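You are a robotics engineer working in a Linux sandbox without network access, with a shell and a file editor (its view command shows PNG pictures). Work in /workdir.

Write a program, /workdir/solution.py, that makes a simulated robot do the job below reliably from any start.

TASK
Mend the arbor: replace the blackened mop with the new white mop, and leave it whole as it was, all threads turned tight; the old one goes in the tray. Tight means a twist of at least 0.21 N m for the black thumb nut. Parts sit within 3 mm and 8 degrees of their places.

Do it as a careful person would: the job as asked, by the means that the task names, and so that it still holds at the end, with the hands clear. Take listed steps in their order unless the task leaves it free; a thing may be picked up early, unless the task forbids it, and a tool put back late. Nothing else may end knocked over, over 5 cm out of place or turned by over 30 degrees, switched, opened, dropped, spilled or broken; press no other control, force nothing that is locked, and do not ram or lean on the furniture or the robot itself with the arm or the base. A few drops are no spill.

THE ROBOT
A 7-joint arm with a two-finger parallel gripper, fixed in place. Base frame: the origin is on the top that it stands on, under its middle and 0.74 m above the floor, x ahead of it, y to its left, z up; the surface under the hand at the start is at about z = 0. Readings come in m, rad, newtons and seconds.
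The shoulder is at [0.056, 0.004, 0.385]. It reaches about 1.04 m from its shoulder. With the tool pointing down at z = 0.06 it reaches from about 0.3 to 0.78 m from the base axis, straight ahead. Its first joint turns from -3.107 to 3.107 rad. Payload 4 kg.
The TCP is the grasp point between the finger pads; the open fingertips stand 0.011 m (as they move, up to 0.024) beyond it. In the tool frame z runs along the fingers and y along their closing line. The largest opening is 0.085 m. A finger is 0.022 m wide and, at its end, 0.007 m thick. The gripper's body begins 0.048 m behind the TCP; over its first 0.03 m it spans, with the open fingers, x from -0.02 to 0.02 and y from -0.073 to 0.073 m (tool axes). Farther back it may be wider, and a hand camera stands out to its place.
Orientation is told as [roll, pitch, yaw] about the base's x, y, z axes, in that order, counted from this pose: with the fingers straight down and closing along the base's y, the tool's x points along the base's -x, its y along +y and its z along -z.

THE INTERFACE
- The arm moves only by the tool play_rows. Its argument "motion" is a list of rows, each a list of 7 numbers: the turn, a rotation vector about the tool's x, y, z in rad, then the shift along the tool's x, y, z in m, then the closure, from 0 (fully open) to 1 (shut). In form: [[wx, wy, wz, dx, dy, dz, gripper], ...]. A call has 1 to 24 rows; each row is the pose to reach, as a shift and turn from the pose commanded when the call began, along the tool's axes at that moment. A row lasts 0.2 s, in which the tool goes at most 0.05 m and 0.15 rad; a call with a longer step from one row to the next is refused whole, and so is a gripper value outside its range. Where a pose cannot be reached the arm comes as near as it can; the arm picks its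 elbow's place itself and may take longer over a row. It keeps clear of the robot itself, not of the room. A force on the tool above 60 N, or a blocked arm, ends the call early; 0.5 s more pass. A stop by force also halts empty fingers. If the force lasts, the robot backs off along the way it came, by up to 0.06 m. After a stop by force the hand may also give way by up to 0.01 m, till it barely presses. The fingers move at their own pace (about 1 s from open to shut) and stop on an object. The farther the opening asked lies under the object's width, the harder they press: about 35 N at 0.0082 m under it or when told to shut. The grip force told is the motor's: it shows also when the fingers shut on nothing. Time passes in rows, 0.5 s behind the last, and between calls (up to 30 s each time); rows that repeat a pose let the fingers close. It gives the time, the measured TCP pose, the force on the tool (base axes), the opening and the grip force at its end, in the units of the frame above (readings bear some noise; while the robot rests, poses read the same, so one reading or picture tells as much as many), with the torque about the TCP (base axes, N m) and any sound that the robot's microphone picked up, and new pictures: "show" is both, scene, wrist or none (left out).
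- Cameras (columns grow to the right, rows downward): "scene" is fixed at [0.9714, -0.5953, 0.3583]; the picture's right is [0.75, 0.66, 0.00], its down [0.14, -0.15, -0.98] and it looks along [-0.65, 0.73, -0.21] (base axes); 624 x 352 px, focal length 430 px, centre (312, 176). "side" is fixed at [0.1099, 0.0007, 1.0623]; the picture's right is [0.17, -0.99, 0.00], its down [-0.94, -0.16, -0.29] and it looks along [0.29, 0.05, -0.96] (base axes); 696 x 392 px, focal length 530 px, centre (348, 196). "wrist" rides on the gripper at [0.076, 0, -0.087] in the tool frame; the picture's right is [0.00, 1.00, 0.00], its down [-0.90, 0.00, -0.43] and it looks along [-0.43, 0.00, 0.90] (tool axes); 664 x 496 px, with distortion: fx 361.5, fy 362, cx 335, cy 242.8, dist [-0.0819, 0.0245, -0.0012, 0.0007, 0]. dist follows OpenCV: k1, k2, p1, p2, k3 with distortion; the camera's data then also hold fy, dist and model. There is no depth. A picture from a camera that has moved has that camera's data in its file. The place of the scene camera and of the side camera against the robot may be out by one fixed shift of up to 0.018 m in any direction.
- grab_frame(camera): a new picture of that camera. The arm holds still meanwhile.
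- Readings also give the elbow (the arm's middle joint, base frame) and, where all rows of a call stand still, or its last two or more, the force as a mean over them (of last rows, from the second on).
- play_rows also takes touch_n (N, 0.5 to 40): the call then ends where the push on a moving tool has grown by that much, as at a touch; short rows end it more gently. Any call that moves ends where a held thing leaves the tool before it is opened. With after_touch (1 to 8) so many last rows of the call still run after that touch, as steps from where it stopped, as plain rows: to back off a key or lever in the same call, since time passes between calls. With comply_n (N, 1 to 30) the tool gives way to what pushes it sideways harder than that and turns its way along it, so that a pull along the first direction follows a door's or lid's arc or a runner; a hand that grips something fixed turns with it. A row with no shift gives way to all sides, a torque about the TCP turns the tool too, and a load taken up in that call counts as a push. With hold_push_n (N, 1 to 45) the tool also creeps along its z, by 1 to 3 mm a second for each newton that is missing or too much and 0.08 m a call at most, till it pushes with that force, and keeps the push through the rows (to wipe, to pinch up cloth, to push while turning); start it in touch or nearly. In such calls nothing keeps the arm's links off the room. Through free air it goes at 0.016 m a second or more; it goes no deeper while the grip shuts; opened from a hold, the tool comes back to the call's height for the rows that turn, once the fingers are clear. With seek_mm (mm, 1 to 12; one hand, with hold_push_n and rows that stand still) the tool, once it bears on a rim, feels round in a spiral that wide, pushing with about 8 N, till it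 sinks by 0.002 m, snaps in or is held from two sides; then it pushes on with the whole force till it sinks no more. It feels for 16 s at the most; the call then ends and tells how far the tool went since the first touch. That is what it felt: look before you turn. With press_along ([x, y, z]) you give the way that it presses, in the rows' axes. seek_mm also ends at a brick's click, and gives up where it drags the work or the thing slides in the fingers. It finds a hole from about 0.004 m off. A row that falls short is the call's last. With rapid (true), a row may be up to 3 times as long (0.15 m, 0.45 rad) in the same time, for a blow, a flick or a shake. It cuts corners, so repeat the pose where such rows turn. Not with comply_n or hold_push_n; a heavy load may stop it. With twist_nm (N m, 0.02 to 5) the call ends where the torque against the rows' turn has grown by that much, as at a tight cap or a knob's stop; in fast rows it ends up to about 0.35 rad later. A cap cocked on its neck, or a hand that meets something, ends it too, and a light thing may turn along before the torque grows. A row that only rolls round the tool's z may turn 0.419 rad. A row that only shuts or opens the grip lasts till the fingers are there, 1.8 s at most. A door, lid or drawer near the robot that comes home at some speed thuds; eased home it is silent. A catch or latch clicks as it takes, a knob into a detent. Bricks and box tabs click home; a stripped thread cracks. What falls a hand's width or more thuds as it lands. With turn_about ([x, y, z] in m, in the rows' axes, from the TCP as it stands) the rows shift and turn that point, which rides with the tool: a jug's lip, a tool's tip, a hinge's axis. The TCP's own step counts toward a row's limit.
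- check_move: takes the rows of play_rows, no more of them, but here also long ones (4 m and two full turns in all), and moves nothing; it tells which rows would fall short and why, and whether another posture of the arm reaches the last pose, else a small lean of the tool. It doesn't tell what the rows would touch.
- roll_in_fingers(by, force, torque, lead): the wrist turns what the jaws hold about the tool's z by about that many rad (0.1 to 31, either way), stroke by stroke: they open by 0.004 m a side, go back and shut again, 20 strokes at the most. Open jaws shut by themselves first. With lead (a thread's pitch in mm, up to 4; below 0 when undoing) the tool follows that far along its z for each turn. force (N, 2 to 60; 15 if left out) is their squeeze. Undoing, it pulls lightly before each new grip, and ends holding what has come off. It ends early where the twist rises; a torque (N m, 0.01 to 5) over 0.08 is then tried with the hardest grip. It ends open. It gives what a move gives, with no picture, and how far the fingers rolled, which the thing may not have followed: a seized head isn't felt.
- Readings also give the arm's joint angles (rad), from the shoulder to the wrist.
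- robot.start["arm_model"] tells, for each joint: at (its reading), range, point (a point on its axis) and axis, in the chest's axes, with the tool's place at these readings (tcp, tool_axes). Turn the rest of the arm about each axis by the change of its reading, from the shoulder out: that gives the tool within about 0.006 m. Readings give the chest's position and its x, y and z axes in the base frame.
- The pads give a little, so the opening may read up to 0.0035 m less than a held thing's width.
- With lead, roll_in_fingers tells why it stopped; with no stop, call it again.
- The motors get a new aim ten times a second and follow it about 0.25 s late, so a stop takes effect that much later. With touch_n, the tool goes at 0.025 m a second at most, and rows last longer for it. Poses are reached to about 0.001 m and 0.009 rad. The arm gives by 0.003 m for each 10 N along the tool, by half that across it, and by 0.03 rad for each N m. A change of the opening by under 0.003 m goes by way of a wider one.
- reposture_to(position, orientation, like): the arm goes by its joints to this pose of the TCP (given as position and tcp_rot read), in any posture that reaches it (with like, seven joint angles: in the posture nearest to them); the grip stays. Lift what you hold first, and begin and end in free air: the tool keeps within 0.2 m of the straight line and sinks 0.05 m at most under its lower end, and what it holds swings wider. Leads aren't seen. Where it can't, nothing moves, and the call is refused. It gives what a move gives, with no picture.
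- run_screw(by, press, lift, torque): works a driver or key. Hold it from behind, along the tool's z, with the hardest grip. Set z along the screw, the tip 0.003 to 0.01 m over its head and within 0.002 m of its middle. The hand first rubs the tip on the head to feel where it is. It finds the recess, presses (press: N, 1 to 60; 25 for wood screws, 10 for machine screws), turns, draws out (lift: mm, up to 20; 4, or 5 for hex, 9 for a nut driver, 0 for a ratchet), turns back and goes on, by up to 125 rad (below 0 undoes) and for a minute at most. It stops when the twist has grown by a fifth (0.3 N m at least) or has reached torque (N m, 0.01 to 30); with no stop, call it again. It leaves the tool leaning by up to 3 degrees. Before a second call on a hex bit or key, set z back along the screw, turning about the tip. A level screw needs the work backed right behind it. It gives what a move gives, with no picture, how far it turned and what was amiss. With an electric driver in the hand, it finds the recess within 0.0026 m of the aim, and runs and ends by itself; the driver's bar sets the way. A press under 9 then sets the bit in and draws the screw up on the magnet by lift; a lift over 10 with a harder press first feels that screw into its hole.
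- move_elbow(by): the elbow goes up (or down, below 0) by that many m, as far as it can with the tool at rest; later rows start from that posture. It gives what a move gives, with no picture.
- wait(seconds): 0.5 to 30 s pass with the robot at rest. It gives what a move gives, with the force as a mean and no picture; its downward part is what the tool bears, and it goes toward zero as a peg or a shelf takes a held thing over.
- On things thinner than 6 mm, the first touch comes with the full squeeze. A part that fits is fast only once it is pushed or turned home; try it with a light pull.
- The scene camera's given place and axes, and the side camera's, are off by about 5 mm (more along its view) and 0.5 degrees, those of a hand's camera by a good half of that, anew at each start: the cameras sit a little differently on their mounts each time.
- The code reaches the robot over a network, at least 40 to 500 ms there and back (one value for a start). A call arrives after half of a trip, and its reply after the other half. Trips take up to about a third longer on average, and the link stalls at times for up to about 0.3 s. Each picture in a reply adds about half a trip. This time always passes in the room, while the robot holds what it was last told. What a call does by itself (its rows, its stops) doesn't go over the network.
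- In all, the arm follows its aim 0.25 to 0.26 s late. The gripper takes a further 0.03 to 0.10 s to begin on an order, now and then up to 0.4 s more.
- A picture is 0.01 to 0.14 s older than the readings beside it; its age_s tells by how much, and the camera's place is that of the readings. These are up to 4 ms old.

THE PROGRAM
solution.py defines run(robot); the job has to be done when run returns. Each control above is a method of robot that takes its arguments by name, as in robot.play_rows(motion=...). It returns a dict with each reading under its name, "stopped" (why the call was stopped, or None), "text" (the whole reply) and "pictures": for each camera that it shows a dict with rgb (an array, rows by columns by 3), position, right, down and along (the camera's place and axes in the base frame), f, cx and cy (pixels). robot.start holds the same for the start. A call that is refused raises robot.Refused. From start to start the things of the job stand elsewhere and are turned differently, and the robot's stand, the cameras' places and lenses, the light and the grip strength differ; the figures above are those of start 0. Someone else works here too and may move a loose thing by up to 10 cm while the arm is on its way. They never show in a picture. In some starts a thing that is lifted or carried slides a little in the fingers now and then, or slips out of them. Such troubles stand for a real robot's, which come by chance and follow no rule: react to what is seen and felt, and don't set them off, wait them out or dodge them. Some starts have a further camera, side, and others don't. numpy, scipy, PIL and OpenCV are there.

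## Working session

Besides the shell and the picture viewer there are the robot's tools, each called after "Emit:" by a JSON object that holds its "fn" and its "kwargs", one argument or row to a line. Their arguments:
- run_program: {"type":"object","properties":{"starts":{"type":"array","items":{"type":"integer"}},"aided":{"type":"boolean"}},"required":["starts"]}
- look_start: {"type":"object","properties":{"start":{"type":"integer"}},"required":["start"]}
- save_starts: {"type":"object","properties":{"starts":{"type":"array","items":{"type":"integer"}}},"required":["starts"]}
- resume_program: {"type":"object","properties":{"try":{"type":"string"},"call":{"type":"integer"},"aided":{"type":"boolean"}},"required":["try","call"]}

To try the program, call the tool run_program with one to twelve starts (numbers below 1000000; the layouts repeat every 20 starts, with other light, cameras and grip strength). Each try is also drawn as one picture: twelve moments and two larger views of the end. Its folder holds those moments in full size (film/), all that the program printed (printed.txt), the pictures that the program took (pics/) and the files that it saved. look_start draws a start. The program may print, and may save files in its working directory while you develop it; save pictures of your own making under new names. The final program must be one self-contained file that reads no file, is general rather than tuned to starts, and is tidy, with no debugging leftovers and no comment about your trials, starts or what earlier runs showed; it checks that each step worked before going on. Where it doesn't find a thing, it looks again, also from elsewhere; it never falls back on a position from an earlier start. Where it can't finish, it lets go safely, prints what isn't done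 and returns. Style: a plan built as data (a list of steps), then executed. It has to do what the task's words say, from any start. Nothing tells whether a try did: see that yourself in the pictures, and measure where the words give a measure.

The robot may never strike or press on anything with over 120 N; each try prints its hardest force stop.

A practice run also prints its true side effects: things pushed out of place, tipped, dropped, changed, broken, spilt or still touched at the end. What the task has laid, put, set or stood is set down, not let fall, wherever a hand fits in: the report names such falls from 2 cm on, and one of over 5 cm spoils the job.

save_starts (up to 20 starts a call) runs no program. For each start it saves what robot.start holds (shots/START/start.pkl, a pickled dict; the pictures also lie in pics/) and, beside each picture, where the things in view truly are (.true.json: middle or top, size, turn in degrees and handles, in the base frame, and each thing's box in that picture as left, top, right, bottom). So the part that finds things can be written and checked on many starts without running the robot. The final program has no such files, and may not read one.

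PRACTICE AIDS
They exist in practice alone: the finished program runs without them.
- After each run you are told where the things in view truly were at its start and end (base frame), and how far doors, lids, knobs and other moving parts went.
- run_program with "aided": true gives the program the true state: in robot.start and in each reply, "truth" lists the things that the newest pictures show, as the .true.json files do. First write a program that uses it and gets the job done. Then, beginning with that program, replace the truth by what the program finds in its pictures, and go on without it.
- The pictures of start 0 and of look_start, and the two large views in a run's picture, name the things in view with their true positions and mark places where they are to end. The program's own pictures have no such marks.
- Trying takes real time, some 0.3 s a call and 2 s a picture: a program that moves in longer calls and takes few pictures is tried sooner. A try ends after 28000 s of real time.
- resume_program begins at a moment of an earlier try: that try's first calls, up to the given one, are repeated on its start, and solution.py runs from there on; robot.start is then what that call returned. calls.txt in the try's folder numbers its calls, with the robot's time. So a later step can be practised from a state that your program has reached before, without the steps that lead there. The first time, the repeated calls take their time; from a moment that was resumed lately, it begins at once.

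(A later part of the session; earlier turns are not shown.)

```bash
cd /workdir; sed -n 480,940p solution.py
```

```text
    """Moves the arm in poses of the base frame.

    Rows count from the pose last commanded, so that pose is kept here. The arm ends a little
    off it after a fast move and close to it after a slow one.
    """

    def __init__(self, robot):
        self.robot, self.reading = robot, robot.start
        self.closure = 0.0
        self.pose = Pose(self.place, self.reading["tcp_rot"][2], 0.0)
        self.adrift = True
        self.camera_errors = []

    @property
    def place(self):
        return np.array(self.reading["position"])

    @property
    def axes(self):
        return Rotation.from_euler("xyz", self.reading["tcp_rot"]).as_matrix() @ axes(0.0)

    @property
    def width(self):
        return self.reading["width"]

    def picture(self):
        """A wrist picture, with the steady error taken out of the camera's given place."""
        picture = self.robot.grab_frame(camera="wrist")["pictures"]["wrist"]
        self.camera_errors.append(picture["position"] - self.place - self.axes @ CAMERA_PLACE)
        return {**picture, "position": picture["position"] - np.median(self.camera_errors, axis=0)}

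    def rows(self, poses):
        back, rows, turn = axes(self.pose.yaw, self.pose.lean).T, [], np.zeros(3)
        for pose in poses:
            short = Rotation.from_matrix(back @ axes(pose.yaw, pose.lean)).as_rotvec()
            long = short * (1 - TURN / max(np.linalg.norm(short), 1e-9))
            turn = short if np.linalg.norm(short - turn) <= np.linalg.norm(long - turn) + 1e-6 else long
            rows.append(np.hstack([turn, back @ (pose.place - self.pose.place), self.closure]).tolist())
        return rows

    def reaches(self, poses):
        """Whether the arm can go through these poses from where it is."""
        way = [self.pose]
        for pose in poses:
            way += between(way[-1], pose, 0.2, 0.8)
        return "every row is in reach" in self.robot.check_move(motion=self.rows(way[1:25]))["text"]

    def move(self, goal, step=0.04, turn_step=0.14, **limit):
        """Goes straight to a pose. Returns True if the limit given (touch_n, twist_nm) ended it."""
        poses = between(self.pose, goal, step, turn_step)
        for first in range(0, len(poses), 24):
            some = poses[first:first + 24]
            self.reading = self.robot.play_rows(motion=self.rows(some), **limit)
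            why = self.reading["stopped"]
            if not why and "out of reach" in self.reading["text"]:
                why = "fell short of a pose"
            if not why:
                self.pose = some[-1]
            elif "touch_n" in limit and "row's line" in self.reading["text"]:
                line = some[-1].place - self.pose.place
                gone = (self.place - self.pose.place) @ line / (line @ line)
                self.pose = self.pose._replace(place=self.pose.place + gone * line)
                return True
            else:
                self.adopt_reading([self.pose] + some)
                if "twist_nm" in limit and "torque grew" in why:
                    return True
                raise Trouble(f"the arm {why}")
        return False

    def adopt_reading(self, way):
        """After a stop somewhere on this way, the measured pose counts as commanded."""
        pose = min(way, key=lambda p: np.linalg.norm(axes(p.yaw, p.lean) - self.axes))
        off = (self.reading["tcp_rot"][2] - pose.yaw + np.pi) % TURN - np.pi
        self.pose, self.adrift = Pose(self.place, pose.yaw + off, pose.lean), True

    def lift_to(self, z, step=0.04, **limit):
        return self.move(self.pose._replace(place=at_height(self.pose.place, z)), step, **limit)

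    def feel_to(self, z, newtons):
        """Goes slowly up or down. Returns True if it met something on the way."""
        return self.lift_to(z, 0.005, touch_n=newtons)

    def screw(self, axis, angle, turn_step=0.4, **limit):
        """Turns about an upright axis and follows the thread: a positive angle undoes."""
        z = self.pose.place[2] + PITCH * angle / TURN
        return self.move(Pose(at_height(axis, z), self.pose.yaw + angle, 0.0), 1.0, turn_step, **limit)

    def seek(self, mm):
        """Feels round for the hole of a held part that bears on the spindle, and pushes it on."""
        self.reading = self.robot.play_rows(motion=self.rows([self.pose] * 3), hold_push_n=6, seek_mm=mm)
        self.adopt_reading([self.pose])

    def set_fingers(self, width):
        self.closure = closure_for(width)
        self.reading = self.robot.play_rows(motion=self.rows([self.pose]))

    def rest(self):
        self.reading = self.robot.wait(seconds=0.5)

    def reposture(self, pose, like=None):
        """Goes to a pose by the joints, which also makes the commanded pose known exactly."""
        like = like or [azimuth_of(pose.place), 0.6, 0.0, 1.1, 0.0, 1.4, pose.yaw - outward_yaw(pose.place)]
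        self.reading = self.robot.reposture_to(
            position=pose.place.tolist(), like=[float(angle) for angle in like],
            orientation=[0.0, float(pose.lean), float((pose.yaw + np.pi) % TURN - np.pi)])
        self.pose, self.adrift = pose, False
        if self.reading["stopped"]:
            self.adopt_reading([pose])
            raise Trouble(f"the arm {self.reading['stopped']}")

    def anchor(self):
        """In free air, makes the commanded pose known again after a stop."""
        if self.adrift:
            self.reposture(self.pose, like=list(self.reading["joint angles"]))

    def raise_elbow(self):
        """Brings the elbow back over the arm if turning the hand has swung it aside."""
        side = heading(outward_yaw(self.pose.place) + TURN / 4)
        if abs(side @ self.reading["elbow"]) > 0.09:
            self.reading = self.robot.move_elbow(by=0.2)


# ---------------------------------------------------------------- what is known of the bench

def box_points(spot, half, top, hollow):
    """The sides of a box on the table and, unless it is hollow, its top."""
    ticks = np.linspace(-1, 1, 21)
    return np.array([spot.place + x * half[0] * heading(spot.yaw) + y * half[1] * heading(spot.yaw + TURN / 4)
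                     + z * UP for x in ticks for y in ticks for z in (top / 3, 2 * top / 3, top)
                     if max(abs(x), abs(y)) == 1 or (z == top and not hollow)])


def leaflet_points(spot):
    """The leaflet's board and the strut behind it."""
    along, back = heading(spot.yaw), heading(spot.yaw + TURN / 4)
    half, depth = LEAFLET_HALF
    peak = LEAFLET_SLOPE * LEAFLET_TOP - depth
    return np.array([spot.place + x * along + y * back + z * UP
                     for x in np.linspace(-half, half, 29) for z in np.linspace(0, LEAFLET_TOP, 19)
                     for y in (LEAFLET_SLOPE * z - depth, depth + (peak - depth) * z / LEAFLET_TOP)])


def wall_points(spot):
    return np.array([spot.place + x * heading(spot.yaw) + z * UP
                     for x in np.linspace(-0.75, 0.75, 51) for z in np.linspace(0, 0.6, 21)])


class Bench:
    """Where the things were last seen: a loose part is either lying flat, or astray near a place."""

    def __init__(self):
        self.arbor = self.tray = self.leaflet = self.wall = None
        self.stack = list(STACK)
        self.nut_rise = 0.0
        self.lying, self.astray = {}, {}
        self.overview = []

    def push(self, part):
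        """Notes that a part has been slid onto the spindle."""
        self.stack.append(part)
        self.nut_rise = loose_rise(part)

    @property
    def rise(self):
        """How far the top part of the stack is above its seat."""
        return self.nut_rise if self.stack[-1] is NUT else 0.0

    @property
    def top(self):
        return at_height(self.arbor.place, stack_top(self.stack) + self.rise)

    def in_tray(self, points):
        return within(self.tray, TRAY_HALF, points)

    def off_wall(self, points, gap):
        """The points, moved out from the wall where they are nearer to it than the gap."""
        if not self.wall:
            return points
        back = heading(self.wall.yaw + TURN / 4)
        return points - np.multiply.outer(np.maximum((points - self.wall.place) @ back + gap, 0), back)

    def ground(self, points):
        """The points under these on the table, the block or the tray's floor."""
        z = BLOCK_TOP * within(self.arbor, BLOCK_HALF, points) + TRAY_FLOOR * self.in_tray(points)
        return points * (1 - UP) + np.multiply.outer(z, UP)

    def stack_balls(self):
        """Balls (x, y, z, radius) that cover what is on the spindle."""
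        return np.array([[*self.arbor.place[:2], z, 0.028]
                         for z in np.arange(0.06, stack_top(self.stack), 0.015)])

    def solids(self, without=()):
        """Points on everything that the hand must keep off."""
        clouds = {part: np.vstack([place + ring(part.radius, 16), place])
                  for part, place in self.lying.items()}
        clouds["arbor"] = np.vstack(
            [box_points(self.arbor, BLOCK_HALF, BLOCK_TOP, hollow=False)]
            + [at_height(self.arbor.place, z) + ring(0.028, 16)
               for z in np.arange(0.04, stack_top(self.stack) + 0.005, 0.01)]
            + [[at_height(self.arbor.place, z)] for z in np.linspace(0.09, SPINDLE_TOP, 9)])
        if self.tray:
            clouds["tray"] = box_points(self.tray, TRAY_HALF, TRAY_RIM, hollow=True)
        if self.leaflet:
            clouds["leaflet"] = np.vstack([leaflet_points(self.leaflet), wall_points(self.wall)])
        return cKDTree(np.vstack([[-UP]] + [c for name, c in clouds.items() if name not in without]))

    def parking_place(self):
        """A place on bare table near the arbor with room for the hand."""
        step = 0.005
        cells = grid(at_height(self.arbor.place, 0), 0.36, step)
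        bare = ndimage.median_filter(next(coverage(self.overview, GREY, [cells], 0.0)), 3) > 0.55
        room = np.minimum(ndimage.distance_transform_edt(np.pad(bare, 1))[1:-1, 1:-1] * step,
                          self.solids().query(cells + 0.02 * UP)[0])
        headroom = self.solids().query(cells + 0.13 * UP)[0]
        lack = (np.maximum(0.07 - room, 0) + np.maximum(0.12 - headroom, 0)
                + np.maximum(abs(apart(cells, 0) - 0.53) - 0.14, 0))
        cost = np.where(room > 0.04, apart(cells, self.arbor.place) + 8 * lack, np.inf)
        if not np.isfinite(cost.min()):
            raise Trouble("no free place was seen on the table")
        return cells.reshape(-1, 3)[cost.argmin()]

    def likely_rests(self, views, part, near):
        """Points where the views show a part's colour and nothing else is known to be."""
        step = 0.003
        cells = self.ground(grid(near, 0.4, step))
        coloured, bare = (next(coverage(views, colour, [cells + 0.75 * part.height * UP], 0.0))
                          for colour in (part.colour, GREY))
        likely = ndimage.uniform_filter(coloured * (1 - bare), round(2 * part.radius / step)) > 0.15
        likely &= (apart(cells, self.arbor.place) > 0.025) & (apart(cells, self.off_wall(cells, 0.03)) == 0)
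        for other, place in self.lying.items():
            likely &= apart(cells, place) > other.radius
        if self.leaflet:
            likely &= ~within(self.leaflet, LEAFLET_HALF, cells)
        return cells[likely]


def clearance(solids, poses, width):
    """The least gap between the hand, in any of these poses, and the solids."""
    balls = hand_balls(width)
    centres = np.array([pose.place + balls[:, :3] @ axes(pose.yaw, pose.lean).T for pose in poses])
    return float((solids.query(centres)[0] - balls[:, 3]).min())


# ---------------------------------------------------------------- the job

SURVEY_HEIGHT = 0.42
HOVER = 0.21                # a held part passes over the spindle at this height of the TCP
LOW_LOOK = 0.09
WALL_GAP = 0.18             # so far from the wall, the hand can turn round
LOOK_BACK = 0.045           # the hand stands back so far to see past what it holds
DEEP_LEAN = 0.6             # keeps the palm off the spindle while the fingers reach the old mop
LEANS = (-0.65, -0.3, 0.0, 0.3, 0.6, 0.95)      # at any of these the hand clears the table
LOWEST_ON_SPINDLE = 0.1175  # the upright palm meets the spindle at this height of the TCP
RUNNING_TWIST, FINAL_TWIST, PROOF_TWIST, STUCK_TWIST = 0.17, 0.36, 0.30, 0.7
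LIFTING_PULL = 9            # more than this, in newtons, means that a part has caught
TRIES = 8

# lean: of the hand when the part is level; offset: from the TCP to its place, in the tool's axes.
Grasp = namedtuple("Grasp", "part lean offset")


def planned_grasp(part):
    if part is OLD_MOP:
        return Grasp(part, DEEP_LEAN, axes(0.0, DEEP_LEAN).T @ [-0.003, 0.0, -0.0083])
    return Grasp(part, 0.0, np.array([0.0, 0.0, fingertip(2 * part.radius) - part.bite]))


def pose_for(grasp, place, yaw):
    """The pose in which this grasp has its part at the place."""
    return Pose(place - axes(yaw, grasp.lean) @ grasp.offset, yaw, grasp.lean)


def pinch_pose(part, middle, floor, yaw, lean):
    """The pose with the pads at a part's middle, as far as their corners stay over the floor."""
    along = axes(yaw, lean)[:, 2]
    tip = middle + 0.005 * along
    short = max(floor + 0.002 + FINGER_HALF_WIDTH * abs(np.sin(lean)) - tip[2], 0.0)
    tip = tip + short * (UP - 0.5 * np.sign(lean) * heading(yaw))
    return Pose(tip - fingertip(2 * part.radius) * along, yaw, lean)


def look_pose(pose, z, back=LOOK_BACK):
    return pose._replace(place=at_height(pose.place + back * heading(pose.yaw), z))


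class Job:
    """The steps of the plan and the skills that they are made of."""

    def __init__(self, robot):
        self.arm, self.bench = Arm(robot), Bench()
        self.troubles = (Trouble, robot.Refused)
        self.mount = np.zeros(6)
        self.held = None
        self.misses = Counter()

    # ---- moving and looking

    def look(self, picture=None):
        """A view without the fingers and what they hold."""
        balls = finger_balls(self.arm.width)
        if self.held:
            part = self.held.part
            middle = self.held.offset - self.arm.axes[2] * part.height / 2
            balls = np.vstack([balls, [*middle, np.hypot(part.radius, part.height / 2)]])
        balls[:, :3] = self.arm.place + balls[:, :3] @ self.arm.axes.T
        return View(picture or self.arm.picture(), self.mount).hide(balls)

    def grips(self, part):
        return abs(self.arm.width - 2 * part.radius) < 0.004

    def check_held(self):
        if self.held and not self.grips(self.held.part):
            raise Trouble(f"the {self.held.part.name} isn't between the fingers")

    def travel(self, goal):
        """Goes up, across at a height that clears everything, and down."""
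        arm, solids = self.arm, self.bench.solids()
        for z in (HOVER, 0.28, 0.36):
            start, end = (look_pose(p, max(z, p.place[2]), 0.0) for p in (arm.pose, goal))
            ends = min(clearance(solids, [pose], arm.width) for pose in (start, end))
            if clearance(solids, between(start, end, 0.02), arm.width) > min(ends - 0.003, 0.025):
                break
        for pose in (start, end, goal):
            if np.abs(np.hstack(pose) - np.hstack(arm.pose)).max() > 1e-4:
                arm.move(pose)
                self.check_held()
            if pose is start:
                arm.anchor()

    def rise_over(self, place):
        """Goes high above a place and into the usual posture, with the elbow up."""
        arm = self.arm
        if arm.pose.place[2] < HOVER - 0.01:
            arm.lift_to(HOVER)
        if arm.pose.place[2] < 0.34:
            arm.move(Pose(at_radius(arm.pose.place, 0.42, 0.67, 0.35), arm.pose.yaw, 0.0))
        place = self.bench.off_wall(at_radius(place, 0.42, 0.58, SURVEY_HEIGHT), WALL_GAP)
        arm.reposture(Pose(place, outward_yaw(place), 0.0))

    def best_way(self, part, options):
        """The choice of the best option (gap, awkwardness, way, choice) that is free and in reach."""
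        here = look_pose(self.arm.pose, max(HOVER, self.arm.pose.place[2]), 0.0)
        for gap, _, way, choice in sorted(options, key=lambda option: option[1] - option[0]):
            if gap > -0.005 and self.arm.reaches([here] + way):
                return choice
        raise Trouble(f"the hand has no room or reach for the {part.name}")

    def choose_yaw(self, grasp, place, without, back=LOOK_BACK):
        """The yaw for working at a place: clear of the other things, in reach, easy on the wrist."""
        easiest = 1.2 if grasp.lean else 0.0    # leaning outward would fold the wrist straight
        solids, width = self.bench.solids(without), 2 * grasp.part.radius + 0.02
        options = []
        for turn in np.linspace(-2.4, 2.4, 17):
            pose = pose_for(grasp, place, outward_yaw(place) + turn)
            above, low = look_pose(pose, HOVER, 0.0), look_pose(pose, max(LOW_LOOK, pose.place[2]))
            way = [look_pose(pose, HOVER, back), above, low if pose.place[2] < LOW_LOOK else above, pose]
            gap = clearance(solids, way + [low] + between(above, pose, 0.02), width)
            options.append((min(gap, 0.03), 0.003 * abs(abs(turn) - easiest), way, pose.yaw))
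        return self.best_way(grasp.part, options)

    def nut_sweep(self):
        """The lowest and highest yaw between which the hand can turn round the nut."""
        top, solids = at_height(self.bench.top, stack_top(STACK)), self.bench.solids(without=["arbor"])
        yaws = outward_yaw(top) + np.linspace(-2.25, 2.25, 31)
        gaps = np.array([clearance(solids, [Pose(top + 0.012 * UP, yaw, 0.0)], 0.045) for yaw in yaws])
        runs = ndimage.label(gaps >= min(0.015, np.median(gaps)))[0]
        longest = yaws[runs == np.bincount(runs)[1:].argmax() + 1]
        return longest[0], longest[-1]

    # ---- finding things

    def views_round(self, place):
        """Three views from high above a place, with the hand turned between them."""
        self.rise_over(place)
        pose, views = self.arm.pose, []
        for turn in (0.0, -2.0, 2.0):
            self.arm.move(pose._replace(yaw=pose.yaw + turn), 1.0, 0.4)
            views.append(self.look())
        return views

    def find_arbor(self):
        """Finds the arbor roughly, from where the hand starts or else from places ahead of the robot."""
        for azimuth in (None, 0.0, 0.5, -0.3):
            views = [self.look()] if azimuth is None else self.views_round(0.4 * heading(azimuth))
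            spot = find_shape(views, ARBOR_SHAPE, self.arm.place, 0.7, 0.007, np.pi)
            if spot.score > 0.25:
                self.bench.arbor = spot
                return
        raise Trouble("the arbor wasn't found")

    def survey(self):
        """Finds the arbor, the tray, the leaflet and the lying parts; looks further afield if it must."""
        bench, views = self.bench, []
        centre, wanted = bench.arbor.place, list(bench.lying)
        for aside in (np.zeros(3), *-ring(0.2, 4)):
            views += self.views_round(centre + aside)
            if not bench.overview:
                leaflet = find_shape(views, LEAFLET_SHAPE, centre, 0.7, 0.01, TURN)
                if leaflet.score > 0.12:
                    bench.leaflet, bench.wall = leaflet, find_wall(views, leaflet)
            arbor = find_shape(views, BLOCK_SHAPE, bench.arbor.place, 0.16, 0.004, np.pi)
            tray = find_shape(views, TRAY_SHAPE, centre, 0.6, 0.006, TURN / 4)
            found = arbor.score > 0.33 and tray.score > 0.4
            if found:
                bench.arbor, bench.tray = arbor, tray
                wanted = [part for part in wanted if not self.spot_part(views, part)]
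                if not wanted:
                    break
        if not found:
            raise Trouble("the arbor and the tray weren't both found")
        bench.overview = views
        for part in wanted:
            bench.astray[part] = bench.lying.pop(part)
        if wanted:
            raise Trouble("not seen lying flat: " + ", ".join(part.name for part in wanted))

    def spot_part(self, views, part):
        """Looks in the views for a part lying flat, first near where it was last known to be."""
        bench = self.bench
        near = at_height(bench.lying[part], part.height)
        for reach in (0.14, 0.55):
            seen = [s for s in (find_part(view, part, near, reach) for view in views) if s]
            seen = [s for s in seen if apart(s.place, bench.arbor.place) > 0.05]
            agreeing = max(([s for s in seen if apart(s.place, one.place) < 0.014] for one in seen),
                           key=lambda group: sum(s.quality for s in group), default=[])
            if len(agreeing) > 1:
                place = np.mean([s.place for s in agreeing], axis=0)
                bench.lying[part] = place + TRAY_FLOOR * UP * bench.in_tray(place)
                return True
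        return False

    def see_stack(self, yaw):
        """Looks at the spindle from close by and notes where it is. Returns the picture."""
        bench = self.bench
        for _ in range(3):
            self.travel(look_pose(Pose(bench.top, yaw, 0.0), HOVER))
            picture = self.arm.picture()
            view = self.look(picture)
            seen = find_stack(view, bench.stack, bench.rise, bench.top, 0.02)
            if seen:
                bench.arbor = bench.arbor._replace(place=at_height(seen.place, 0))
                return picture
            block = find_shape([view], BLOCK_SHAPE, bench.top, 0.14, 0.004, np.pi)
            if block.score < 0.2 or apart(block.place, bench.top) < 0.015:
                break
            bench.arbor = block
        raise Trouble(f"the {bench.stack[-1].name} wasn't seen on the spindle")

    def see_lying(self, part, near, yaw):
        """The place of a lying part, from a close look, and that view."""
        pose = look_pose(Pose(near, yaw, 0.0), LOW_LOOK, 0.03)
        if apart(pose.place, self.arm.pose.place) < 0.06:
            self.arm.lift_to(LOW_LOOK, 0.02)
            self.arm.move(pose, 0.02)
        else:
            self.travel(pose)
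        view = self.look().hide(self.bench.stack_balls())
        seen = find_part(view, part, near, 0.02)
        if not seen:
            raise Trouble(f"the {part.name} isn't where it was")
```

```bash
cd /workdir; sed -n 940,1400p solution.py
```

```text
            raise Trouble(f"the {part.name} isn't where it was")
        return seen.place, view

    def see_tray(self, yaw, lean):
        bench = self.bench
        self.travel(look_pose(Pose(bench.tray.place, yaw, lean), HOVER, 0.12))
        view = self.look()
        tray = find_shape([view], TRAY_SHAPE, bench.tray.place, 0.04, 0.002, TURN / 4)
        if tray.score < 0.5:
            raise Trouble("the tray isn't where it was")
        bench.tray = tray
        return view

    def see_held(self, picture):
        """The held part's place in the tool frame."""
        arm, part = self.arm, self.held.part._replace(colour=ANY_COLOUR)
        near = arm.place + arm.axes @ self.held.offset
        seen = find_part(View(picture, self.mount), part, near, 0.012, enough=0.25)
        if not seen:
            raise Trouble(f"the {part.name} doesn't sit square in the fingers")
        return CAMERA_PLACE + arm.axes.T @ (seen.place - picture["position"])

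    # ---- taking

    def open_for(self, part):
        self.arm.closure = closure_for(2 * part.radius + 0.018)

    def grip(self, part):
        self.arm.set_fingers(2 * part.radius - 0.012)
        if not self.grips(part):
            raise Trouble(f"the fingers didn't close on the {part.name}")

    def close_on(self, part, pose):
        """Comes down over a part with open fingers and grips it."""
        arm = self.arm
        arm.move(look_pose(pose, arm.pose.place[2], 0.0), 0.012)
        near = pose.place[2] + 0.05
        if ((arm.pose.place[2] > near + 0.01 and arm.lift_to(near, 0.012, touch_n=8))
                or (arm.feel_to(pose.place[2], 8) and arm.place[2] > pose.place[2] + 0.002)):
            raise Trouble(f"the fingers met something above the {part.name}")
        self.grip(part)

    def lift_held(self):
        if self.arm.feel_to(HOVER, LIFTING_PULL):
            raise Trouble(f"the {self.held.part.name} caught on something")
        self.check_held()

    def take_from_spindle(self, part):
        bench, grasp = self.bench, planned_grasp(part)
        yaw = self.choose_yaw(grasp, bench.top, without=["arbor"])
        self.open_for(part)
        self.see_stack(yaw)
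        self.close_on(part, pose_for(grasp, bench.top, yaw))
        self.held = grasp
        bench.stack.pop()
        self.lift_held()

    def take_from_table(self, part):
        """Takes a lying part; where that has failed twice, the part counts as astray."""
        bench, grasp = self.bench, planned_grasp(part)
        self.misses[part] += 1
        if self.misses[part] % 3 == 0:
            bench.astray[part] = bench.lying.pop(part)
            raise Trouble(f"the {part.name} can't be taken where it lies")
        yaw = self.choose_yaw(grasp, bench.lying[part], without=[part])
        self.open_for(part)
        place, _ = self.see_lying(part, bench.lying[part], yaw)
        self.close_on(part, pose_for(grasp, place, yaw))
        self.held = grasp
        del bench.lying[part]
        self.held = grasp._replace(offset=self.see_held(self.arm.picture()))
        del self.misses[part]

    # ---- putting

    def let_go(self, gap=0.012):
        self.arm.set_fingers(2 * self.held.part.radius + gap)
        self.held = None

    def lower_onto(self, place, yaw):
        """Sets the held part down at a place, by touch."""
        arm, part = self.arm, self.held.part
        pose = pose_for(self.held, place + part.height * UP, yaw)
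        arm.move(look_pose(pose, arm.pose.place[2], 0.0), 0.02)
        arm.lift_to(pose.place[2] + 0.035, 0.025)
        touched = arm.feel_to(pose.place[2] - 0.015, 3)
        self.check_held()
        if not touched or arm.place[2] > pose.place[2] + 0.018:
            raise Trouble(f"the {part.name} didn't come to rest at the right height")

    def set_down(self):
        """Sets the held part down on a free place on the table, and returns its place."""
        bench, part = self.bench, self.held.part
        place = bench.parking_place()
        yaw = self.choose_yaw(self.held, place + part.height * UP, without=[])
        self.travel(look_pose(pose_for(self.held, place, yaw), LOW_LOOK))
        if not self.held.lean and shows_something(self.look(), place, part.radius + 0.012):
            raise Trouble("something lies at the place chosen on the table")
        self.lower_onto(place, yaw)
        self.let_go()
        return place + part.height * UP

    def put_on_table(self):
        lying, part = self.bench.lying, self.held.part
        lying[part] = self.set_down()
        lying[part], _ = self.see_lying(part, lying[part], self.arm.pose.yaw)

    def put_in_tray(self):
        bench, part, lean = self.bench, self.held.part, self.held.lean
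        floor = at_height(bench.tray.place, TRAY_FLOOR)
        yaw = self.choose_yaw(self.held, floor + part.height * UP, without=["tray"], back=0.12)
        self.see_tray(yaw, lean)
        floor = at_height(bench.tray.place, TRAY_FLOOR)
        self.lower_onto(floor, yaw)
        round_it = np.stack([floor + ring(r) for r in (0.040, 0.046)])
        view = self.look()
        if view.sample(view.shows(RED), round_it).sum() < 0.5 * view.sample(view.open, round_it).sum():
            raise Trouble("the tray isn't under the hand")
        self.let_go(0.010)
        bench.lying[part] = floor + part.height * UP
        self.arm.lift_to(LOW_LOOK, 0.012)
        seen = find_part(self.see_tray(yaw, lean), part, bench.lying[part], 0.028)
        if not seen:
            raise Trouble(f"the {part.name} wasn't seen in the tray")
        bench.lying[part] = seen.place
        self.rise_over(bench.arbor.place)

    def put_on_spindle(self):
        """Lines the held part up with the spindle by sight and slides it home by touch."""
        arm, bench, part = self.arm, self.bench, self.held.part
        seat = stack_top(bench.stack) + part.height + loose_rise(part)
        yaw = self.choose_yaw(self.held, at_height(bench.top, max(seat, 0.12)), without=["arbor"])
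        slide = self.see_held(self.see_stack(yaw)) - self.held.offset
        if np.linalg.norm(slide) > 0.0014:
            raise Trouble(f"the {part.name} has slid in the fingers")
        grasp = self.held._replace(offset=self.held.offset + slide / 2)
        pose = pose_for(grasp, at_height(bench.top, seat), yaw)
        home = max(pose.place[2], LOWEST_ON_SPINDLE)
        arm.move(look_pose(pose, HOVER, 0.0), 0.006)
        for push, *arguments in ((arm.feel_to, home - 0.008, 5), (arm.feel_to, home - 0.008, 9),
                                 (arm.seek, 2), (arm.seek, 4)):
            if arm.place[2] > home + 0.005:
                push(*arguments)
        self.check_held()
        if not -0.007 < arm.place[2] - home <= 0.005:
            raise Trouble(f"the {part.name} didn't go home on the spindle")
        self.let_go()
        bench.push(part)
        arm.lift_to(HOVER, 0.02)
        self.see_stack(yaw)

    # ---- the steps of the plan

    def look_round(self):
        """Finds all things, and from several looks at the nut learns how the camera sits."""
        bench = self.bench
        if not bench.overview:
            self.find_arbor()
            bench.lying[NEW_MOP] = bench.arbor.place
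            self.survey()
        low, high = self.nut_sweep()
        views = list(bench.overview)
        for yaw in (high, (low + high) / 2, low):
            views.append(self.look(self.see_stack(yaw)))
            if low < yaw < high:
                self.arm.raise_elbow()
        for _ in range(2):
            nut = [(view, find_stack(view, STACK, 0.0, bench.top, 0.015)) for view in views]
            mop = [(view, find_part(view, NEW_MOP, bench.lying[NEW_MOP], 0.015)) for view in views]
            seen = [[(view, s.place) for view, s in each if s] for each in (nut, mop)]
            if len(seen[0]) < 4:
                raise Trouble("the nut wasn't seen from enough sides")
            self.mount = solve_mount([each for each in seen if len(each) > 1])
            for view in views:
                view.correct(self.mount)
        if np.ptp([place for _, place in seen[0]], axis=0).max() > 0.003:
            raise Trouble("the looks at the nut don't agree")

    def take_nut(self, yaw):
        """Grips the nut on the spindle."""
        self.open_for(NUT)
        self.see_stack(yaw)
        self.close_on(NUT, pose_for(planned_grasp(NUT), self.bench.top, yaw))

    def swing_open(self, yaw):
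        """Lets the nut go, turns the hand round it and takes it again."""
        self.arm.set_fingers(2 * NUT.radius + 0.011)
        z = max(self.arm.pose.place[2], stack_top(STACK) + planned_grasp(NUT).offset[2])
        self.arm.move(Pose(at_height(self.bench.top, z), yaw, 0.0), 1.0, 0.4)
        self.grip(NUT)

    def unscrew(self):
        """Undoes the nut stroke by stroke and lifts it off."""
        arm, bench = self.arm, self.bench
        if NUT not in bench.stack:
            return
        low, high = self.nut_sweep()
        self.take_nut(low)
        angle = (THREAD_TURNS + 0.35 - bench.nut_rise / PITCH) * TURN
        strokes = int(np.ceil(angle / (high - low)))
        for done in range(1, strokes + 8):
            turn = angle / strokes if done <= strokes else high - low
            if arm.screw(bench.top, turn, twist_nm=STUCK_TWIST):
                raise Trouble("the nut is stuck")
            bench.nut_rise = min(bench.nut_rise + PITCH * turn / TURN, loose_rise(NUT))
            if done >= strokes:
                z = arm.pose.place[2]
                if not arm.feel_to(z + 0.006, 6):
                    break
                arm.lift_to(z, 0.002)
            self.swing_open(low)
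        else:
            raise Trouble("the nut doesn't come off")
        self.held = planned_grasp(NUT)
        bench.stack.pop()
        self.lift_held()

    def carry(self, part, to):
        """Brings a part, from wherever it is, to the table, the tray or the spindle."""
        bench = self.bench
        if part in bench.lying:
            if to == ("tray" if bench.in_tray(bench.lying[part]) else "table"):
                return
            self.take_from_table(part)
        elif to == "spindle":
            self.see_stack(np.mean(self.nut_sweep()))
            return
        elif not self.held:
            self.take_from_spindle(part)
        {"table": self.put_on_table, "tray": self.put_in_tray, "spindle": self.put_on_spindle}[to]()

    def tighten(self):
        """Runs the nut down stroke by stroke, turns it tight and tries it once more."""
        arm, bench = self.arm, self.bench
        if NUT in bench.lying:
            self.carry(NUT, "spindle")
        low, high = self.nut_sweep()
        self.take_nut(high)
        arm.lift_to(arm.pose.place[2] - 0.0007)
        for _ in range(int((THREAD_TURNS + 4) * TURN / (high - low))):
            z, seated = arm.pose.place[2], arm.screw(bench.top, low - arm.pose.yaw, twist_nm=RUNNING_TWIST)
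            bench.nut_rise = max(bench.nut_rise + arm.pose.place[2] - z, 0.0)
            if seated:
                if arm.pose.yaw < low + 1.2:
                    self.swing_open(low + 1.2)
                if (arm.screw(bench.top, -1.0, 0.03, twist_nm=FINAL_TWIST)
                        and arm.screw(bench.top, -0.15, 0.02, twist_nm=PROOF_TWIST)):
                    break
            self.swing_open(high)
        else:
            raise Trouble("the nut doesn't come tight")
        arm.set_fingers(2 * NUT.radius + 0.014)
        arm.lift_to(HOVER, 0.02)
        if bench.nut_rise > 2 * PITCH:
            self.unscrew()
            raise Trouble("the nut bound before it was down")
        bench.nut_rise = 0.0
        self.see_stack((low + high) / 2)

    def stand_clear(self):
        """Checks from above that the old mop is still in the tray."""
        self.survey()
        self.carry(OLD_MOP, "tray")

    # ---- after trouble

    def free_hand(self):
        """Lifts the hand clear. A part that has slipped out, or doesn't come along, is astray."""
        arm = self.arm
        arm.rest()
        low = arm.pose.place[2] < HOVER - 0.001
        if self.held and self.grips(self.held.part):
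            if not (low and arm.feel_to(HOVER, LIFTING_PULL)):
                return
            self.let_down()
        elif self.held:
            self.bench.astray[self.held.part], self.held = arm.place, None
            arm.set_fingers(arm.width + 0.012)
        else:
            arm.set_fingers(arm.width + 0.006)
        if low:
            arm.feel_to(HOVER, 25)

    def let_down(self):
        """Lowers the held part onto whatever is under it and lets it go."""
        self.arm.feel_to(0.0, 5)
        self.bench.astray[self.held.part] = self.arm.place
        self.let_go()

    def recover(self):
        """Empties the hand, looks at everything again and lays out what has gone astray."""
        bench = self.bench
        self.free_hand()
        if not bench.overview:
            return
        self.survey()
        part = self.held and self.held.part
        if part in bench.astray:
            bench.astray[part] = self.set_down()
        elif part:
            self.put_on_table()
        for part, place in list(bench.astray.items()):
            if apart(place, bench.top) < 0.12 and self.fell_on_spindle(part):
                bench.push(part)
            else:
                bench.lying[part] = self.retrieve(part)
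            del bench.astray[part]

    def fell_on_spindle(self, part):
        bench = self.bench
        self.open_for(part)
        self.travel(look_pose(Pose(bench.top, np.mean(self.nut_sweep()), 0.0), HOVER))
        return bool(find_stack(self.look(), bench.stack + [part], loose_rise(part), bench.top, 0.01, 0.38))

    def search_for(self, part):
        """Finds an astray part: from high above, then from close by, also on the spindle's tip."""
        bench, near = self.bench, self.bench.astray[part]
        for aside in (np.zeros(3), *-ring(0.3, 4)):
            views = [view.hide(bench.stack_balls()) for view in self.views_round(near + aside)]
            rests = bench.likely_rests(views, part, self.arm.place)
            for _ in range(3):
                guess = find_solid(views, part, rests) if len(rests) else None
                if guess is None or guess.score < 0.22:
                    break
                solid = self.see_solid(part, guess.middle)
                if solid:
                    return solid
                rests = rests[apart(rests, guess.middle) > 0.02]
            if not aside.any():
                solid = self.see_solid(part, bench.top, on_tip=True)
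                if solid and solid.score > 0.33:
                    return solid
        raise Trouble(f"the {part.name} wasn't found")

    def see_solid(self, part, near, on_tip=False):
        """A part near a place in whatever attitude, from three close looks; or None."""
        bench = self.bench
        over = bench.off_wall(at_radius(near, 0.40, 0.66, 0.26), WALL_GAP)
        poses = [Pose(over, outward_yaw(over) + turn, 0.0) for turn in (1.6, 0.0, -1.6)]
        if clearance(bench.solids(), between(poses[0], poses[-1], 1.0), self.arm.width) < 0.02:
            poses = [look_pose(pose, 0.34, 0.0) for pose in poses]
        views = []
        for pose in poses:
            self.travel(pose)
            views.append(self.look().hide([] if on_tip else bench.stack_balls()))
        rests = [at_height(near, SPINDLE_TOP - 0.013)] if on_tip else bench.ground(grid(near, 0.018, 0.002))
        solid = find_solid(views, part, np.reshape(rests, (-1, 3)))
        if solid.score < 0.28:
            return None
        return solid._replace(pole=UP) if solid.pole[2] > 0.95 and not on_tip else solid

    def take_astray(self, part, solid):
        """Grips a part across its diameter, so that a new lean of the hand turns its pole upward."""
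        arm, bench, (middle, pole, _) = self.arm, self.bench, solid
        solids, options = bench.solids(), []
        floor = max(middle[2] - underside(part, pole[2]), bench.ground(middle)[2])
        turns = (azimuth_of(pole) - azimuth_of(middle) + np.arange(24) * TURN / 24) % TURN - np.pi
        for turn, lean in product(turns[abs(turns) < 2.5], LEANS):
            pose = pinch_pose(part, middle, floor, outward_yaw(middle) + turn, lean)
            if abs(pole @ heading(pose.yaw + TURN / 4)) < 0.2:
                tilt = np.arctan2(pole @ heading(pose.yaw), pole[2])
                wanted = lean - np.clip(tilt, -TURN / 4, TURN / 4)
                release = np.clip(wanted, LEANS[0], LEANS[-1])
                way = [look_pose(pose, HOVER, 0.0), pose]
                gap = clearance(solids, between(*way, 0.02), 2 * part.radius + 0.018)
                awkward = 0.015 * abs(wanted - release) + 0.003 * abs(lean) + 0.001 * abs(abs(turn) - 1.2)
                options.append((min(gap, 0.015), awkward, way, (pose, release, tilt + release - lean)))
        pose, release, tilt = self.best_way(part, options)
        self.open_for(part)
        self.travel(look_pose(pose, HOVER, 0.0))
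        self.close_on(part, pose)
        rise = (part.height - underside(part, np.cos(tilt))) * axes(0.0, release)[2]
        self.held = Grasp(part, release, arm.axes.T @ (middle - arm.place) + rise)
        self.lift_held()

    def retrieve(self, part):
        """Lays an astray part flat on a free place, the nut with its step down. Returns its place."""
        arm, bench = self.arm, self.bench
        solid = self.search_for(part)
        if part is OLD_MOP and solid.pole[2] > 0.95 and bench.in_tray(solid.middle):
            return solid.middle + part.height / 2 * UP
        for _ in range(5):
            self.take_astray(part, solid)
            pole = arm.axes.T @ solid.pole
            place = bench.astray[part] = self.set_down()
            pole = arm.axes @ pole
            if pole[2] > 0.85:
                place, view = self.see_lying(part, place, arm.pose.yaw)
                if part is not NUT or not shows_boss(view, place):
                    return place
                pole = -UP
            arm.lift_to(LOW_LOOK, 0.012)
            self.rise_over(place)
            solid = self.see_solid(part, place)
            if solid is None:
                break
            solid = solid._replace(pole=np.copysign(1, solid.pole @ pole) * solid.pole)
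        raise Trouble(f"the {part.name} doesn't lie right")

    def give_up(self):
        """Sets down what is held, on a free place if it can, and leaves the hand clear."""
        with suppress(*self.troubles):
            self.free_hand()
            if self.held:
                self.set_down()
        with suppress(*self.troubles):
            if self.held:
                self.let_down()
            self.free_hand()


# ---------------------------------------------------------------- the plan

PLAN = [
    ("find the things", Job.look_round),
    ("unscrew the nut", Job.unscrew),
    ("lay the nut aside", Job.carry, NUT, "table"),
    ("lay the flange aside", Job.carry, FLANGE, "table"),
    ("lay the red mop aside", Job.carry, RED_MOP, "table"),
    ("lay the spacer aside", Job.carry, SPACER, "table"),
    ("put the blackened mop in the tray", Job.carry, OLD_MOP, "tray"),
    ("put the white mop on", Job.carry, NEW_MOP, "spindle"),
    ("put the spacer back", Job.carry, SPACER, "spindle"),
    ("put the red mop back", Job.carry, RED_MOP, "spindle"),
    ("put the flange back", Job.carry, FLANGE, "spindle"),
    ("put the nut back", Job.carry, NUT, "spindle"),
    ("tighten the nut", Job.tighten),
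    ("stand clear", Job.stand_clear),
]


def attempt(job, name, action, *arguments):
    """Does one step, recovering from trouble between tries. Returns whether it worked."""
    for tried in range(TRIES):
        try:
            if tried:
                job.recover()
            action(job, *arguments)
            return True
        except job.troubles as trouble:
            print(f"{name}: {trouble}")
    return False


def run(robot):
    job = Job(robot)
    for number, step in enumerate(PLAN):
        if not attempt(job, *step):
            job.give_up()
            print("Not done: " + "; ".join(name for name, *_ in PLAN[number:]))
            return
    print("Done: the white mop is on, the nut is tight and the blackened mop is in the tray.")
```

```bash
cd /workdir; ls runs | tail -40; ls runs/028*123* | head -30
```

```text
022_start47
022_start49
023_start50
023_start52
023_start53
023_start54
024_start50
024_start52
024_start53
024_start54
025_start55
025_start56
025_start58
026_start100
026_start101
026_start102
026_start103
026_start104
026_start105
026_start106
026_start107
026_start108
026_start109
026_start110
026_start111
027_start102
027_start103
027_start106
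028_start112
028_start113
028_start114
028_start115
028_start116
028_start117
028_start118
028_start119
028_start123
028_start126
028_start132
028_start137
calls.txt
film
film.png
pics
printed.txt
solution.py
```

```bash
cd /workdir/runs; cat 028_start123/printed.txt; wc -l 028_start123/calls.txt; sed -n 1,110p 028_start123/calls.txt | cut -c1-220; ls 028_start123/pics | head -40
```

```text
lay the nut aside: the thumb nut isn't between the fingers
lay the nut aside: the thumb nut wasn't found
lay the nut aside: the thumb nut wasn't found
lay the nut aside: the thumb nut wasn't found
lay the nut aside: the thumb nut wasn't found
lay the nut aside: the thumb nut wasn't found
lay the nut aside: the thumb nut wasn't found
lay the nut aside: the thumb nut wasn't found
Not done: lay the nut aside; lay the flange aside; lay the red mop aside; lay the spacer aside; put the blackened mop in the tray; put the white mop on; put the spacer back; put the red mop back; put the flange back; put the nut back; tighten the nut; stand clear
458 028_start123/calls.txt
1 0.1 s grab_frame
2 9.1 s reposture_to
3 10.1 s play_rows
4 10.3 s grab_frame
5 12.8 s play_rows
6 13.0 s grab_frame
7 17.2 s play_rows
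8 17.4 s grab_frame
9 23.5 s play_rows
10 23.7 s grab_frame
11 28.0 s play_rows
12 28.2 s grab_frame
13 30.0 s move_elbow
14 34.1 s play_rows
15 34.3 s grab_frame
16 36.3 s play_rows
17 36.5 s grab_frame
18 38.1 s play_rows
19 40.4 s play_rows
20 41.9 s play_rows
21 46.1 s play_rows
22 47.3 s play_rows
23 51.3 s play_rows
24 52.6 s play_rows
25 56.8 s play_rows
26 57.9 s play_rows
27 61.9 s play_rows
28 63.2 s play_rows
29 67.2 s play_rows
30 68.3 s play_rows
31 72.5 s play_rows
32 73.8 s play_rows
33 77.9 s play_rows
34 79.0 s play_rows
35 83.2 s play_rows
36 84.5 s play_rows
37 88.6 s play_rows
38 89.7 s play_rows
39 93.8 s play_rows
40 95.1 s play_rows
41 99.1 s play_rows
42 100.2 s play_rows
43 104.3 s play_rows
44 105.6 s play_rows
45 109.6 s play_rows
46 111.3 s play_rows
47 115.5 s play_rows
48 116.8 s play_rows
49 121.0 s play_rows
50 122.1 s play_rows
51 126.2 s play_rows
52 127.5 s play_rows
53 131.6 s play_rows
54 132.7 s play_rows
55 136.7 s play_rows
56 138.0 s play_rows
57 142.0 s play_rows
58 143.1 s play_rows
59 144.8 s play_rows
60 145.3 s check_move
61 146.6 s play_rows
62 147.8 s wait
63 148.8 s play_rows
64 149.9 s play_rows
65 155.1 s reposture_to
66 156.0 s play_rows
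67 156.2 s grab_frame
68 158.8 s play_rows
69 158.9 s grab_frame
70 163.2 s play_rows
71 163.3 s grab_frame
72 168.0 s play_rows
73 168.2 s grab_frame
74 170.6 s play_rows
75 172.9 s reposture_to
76 174.6 s play_rows
77 174.7 s grab_frame
78 177.2 s play_rows
79 177.4 s grab_frame
80 181.7 s play_rows
81 181.9 s grab_frame
82 185.3 s play_rows
83 185.5 s grab_frame
84 188.9 s play_rows
85 189.1 s grab_frame
86 192.3 s play_rows
87 192.5 s grab_frame
88 195.2 s play_rows
89 200.7 s reposture_to
90 201.6 s play_rows
91 201.8 s grab_frame
92 204.6 s play_rows
93 204.7 s grab_frame
94 209.0 s play_rows
95 209.2 s grab_frame
96 216.2 s reposture_to
97 217.1 s play_rows
98 217.3 s grab_frame
99 219.8 s play_rows
100 220.0 s grab_frame
101 224.0 s play_rows
102 224.2 s grab_frame
103 230.6 s reposture_to
104 231.5 s play_rows
105 231.7 s grab_frame
106 234.2 s play_rows
107 234.4 s grab_frame
108 238.6 s play_rows
109 238.8 s grab_frame
110 246.0 s reposture_to
000_scene.json
000_scene.png
000_side.json
000_side.png
000_wrist.json
000_wrist.png
001_wrist.json
001_wrist.png
005_wrist.json
005_wrist.png
007_wrist.json
007_wrist.png
010_wrist.json
010_wrist.png
013_wrist.json
013_wrist.png
015_wrist.json
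015_wrist.png
019_wrist.json
019_wrist.png
022_wrist.json
022_wrist.png
091_wrist.json
091_wrist.png
093_wrist.json
093_wrist.png
095_wrist.json
095_wrist.png
098_wrist.json
098_wrist.png
102_wrist.json
102_wrist.png
105_wrist.json
105_wrist.png
107_wrist.json
107_wrist.png
109_wrist.json
109_wrist.png
112_wrist.json
112_wrist.png
```

View /workdir/runs/028_start123/film.png

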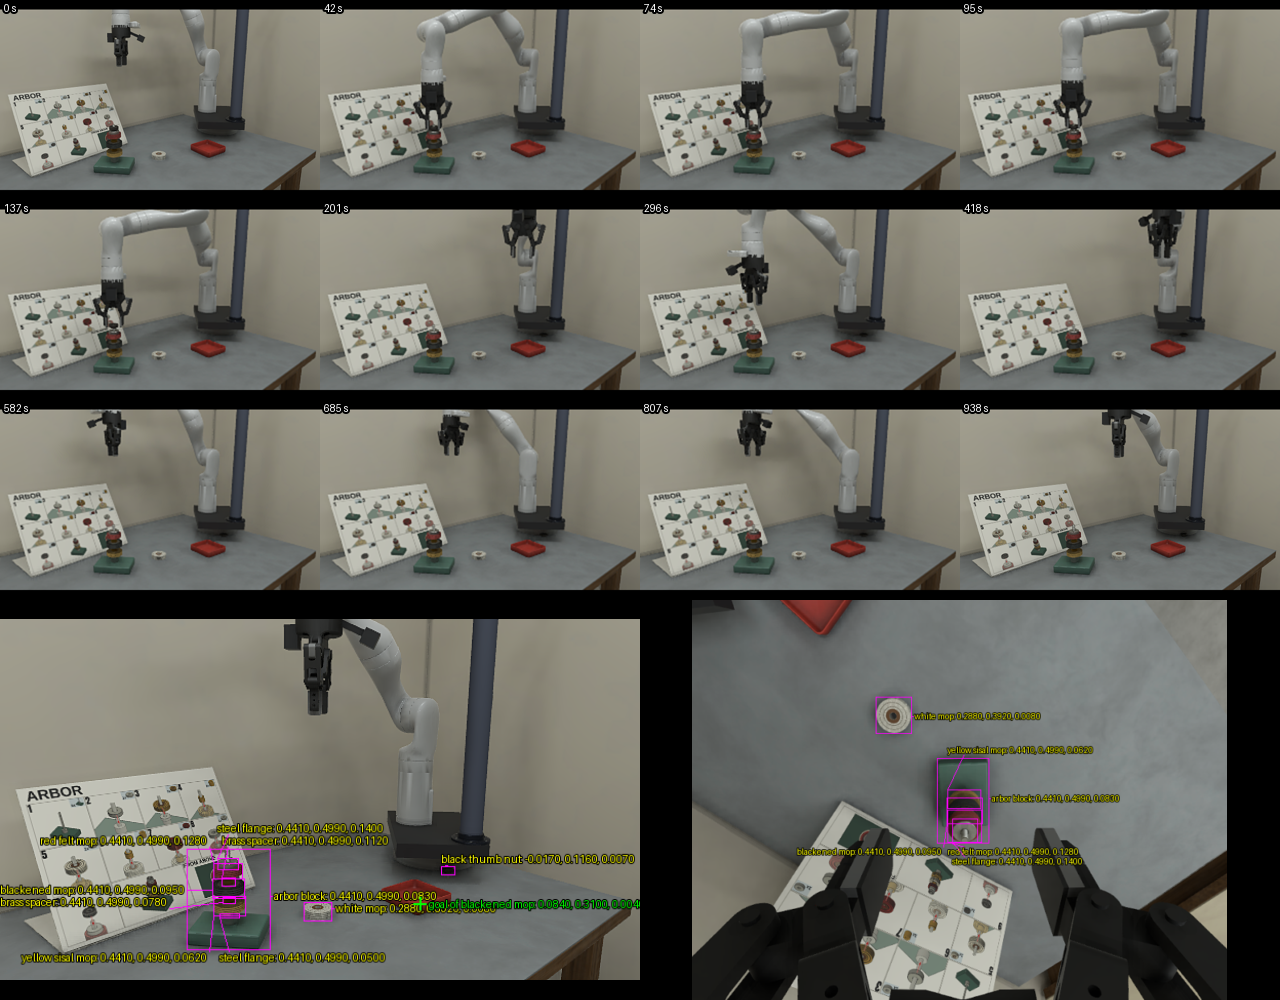

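```bash
cd /workdir/runs; for s in 112 113 114 115 116 117 118 119 126 132 137; do echo "== $s $(tail -1 028_start$s/calls.txt)"; cat 028_start$s/printed.txt; done; sed -n 100,175p 028_start132/calls.txt | tr '\n' ';'
```

```text
== 112 315 537.6 s grab_frame
Done: the white mop is on, the nut is tight and the blackened mop is in the tray.
== 113 307 594.4 s grab_frame
Done: the white mop is on, the nut is tight and the blackened mop is in the tray.
== 114 310 502.8 s grab_frame
Done: the white mop is on, the nut is tight and the blackened mop is in the tray.
== 115 355 612.8 s grab_frame
put the white mop on: the fingers didn't close on the white mop
Done: the white mop is on, the nut is tight and the blackened mop is in the tray.
== 116 332 584.1 s grab_frame
put the red mop back: the fingers didn't close on the red mop
Done: the white mop is on, the nut is tight and the blackened mop is in the tray.
== 117 308 534.5 s grab_frame
Done: the white mop is on, the nut is tight and the blackened mop is in the tray.
== 118 343 598.8 s grab_frame
put the red mop back: the red mop has slid in the fingers
Done: the white mop is on, the nut is tight and the blackened mop is in the tray.
== 119 340 642.1 s grab_frame
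lay the flange aside: the flange isn't between the fingers
Done: the white mop is on, the nut is tight and the blackened mop is in the tray.
== 126 316 564.9 s grab_frame
Done: the white mop is on, the nut is tight and the blackened mop is in the tray.
== 132 458 777.4 s grab_frame
put the blackened mop in the tray: the arm fell short of a pose
put the nut back: the hand has no room or reach for the thumb nut
put the nut back: the hand has no room or reach for the thumb nut
put the nut back: the thumb nut can't be taken where it lies
put the nut back: the fingers didn't close on the thumb nut
Done: the white mop is on, the nut is tight and the blackened mop is in the tray.
== 137 314 585.0 s grab_frame
Done: the white mop is on, the nut is tight and the blackened mop is in the tray.
100 180.9 s check_move;101 182.1 s play_rows;102 183.8 s play_rows;103 185.4 s play_rows;104 185.5 s grab_frame;105 186.7 s play_rows;106 187.8 s play_rows;107 190.1 s play_rows;108 191.2 s play_rows;109 192.7 s play_rows;110 193.7 s play_rows;111 193.8 s grab_frame;112 194.1 s check_move;113 195.9 s play_rows;114 197.7 s play_rows;115 198.7 s play_rows;116 198.8 s grab_frame;117 200.3 s play_rows;118 202.0 s play_rows;119 204.8 s play_rows;120 206.2 s play_rows;121 210.1 s play_rows;122 210.4 s check_move;123 211.7 s play_rows;124 212.9 s play_rows;125 213.0 s grab_frame;126 214.3 s play_rows;127 215.3 s play_rows;128 217.7 s play_rows;129 218.7 s play_rows;130 220.1 s play_rows;131 221.1 s play_rows;132 221.2 s grab_frame;133 221.4 s check_move;134 222.8 s play_rows;135 225.6 s play_rows;136 225.7 s grab_frame;137 227.4 s play_rows;138 230.0 s play_rows;139 232.6 s play_rows;140 234.0 s play_rows;141 238.6 s play_rows;142 238.8 s check_move;143 240.0 s play_rows;144 243.4 s play_rows;145 244.5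 s wait;146 246.3 s play_rows;147 251.0 s reposture_to;148 251.8 s play_rows;149 251.9 s grab_frame;150 254.2 s play_rows;151 254.3 s grab_frame;152 258.3 s play_rows;153 258.4 s grab_frame;154 266.3 s reposture_to;155 267.1 s play_rows;156 267.2 s grab_frame;157 269.7 s play_rows;158 269.8 s grab_frame;159 273.8 s play_rows;160 273.9 s grab_frame;161 275.3 s check_move;162 281.2 s play_rows;163 282.4 s play_rows;164 283.7 s play_rows;165 284.9 s play_rows;166 287.3 s play_rows;167 288.3 s play_rows;168 289.7 s play_rows;169 291.4 s play_rows;170 291.5 s grab_frame;171 291.8 s check_move;172 292.8 s play_rows;173 293.6 s play_rows;174 293.7 s grab_frame;175 295.7 s play_rows;
```

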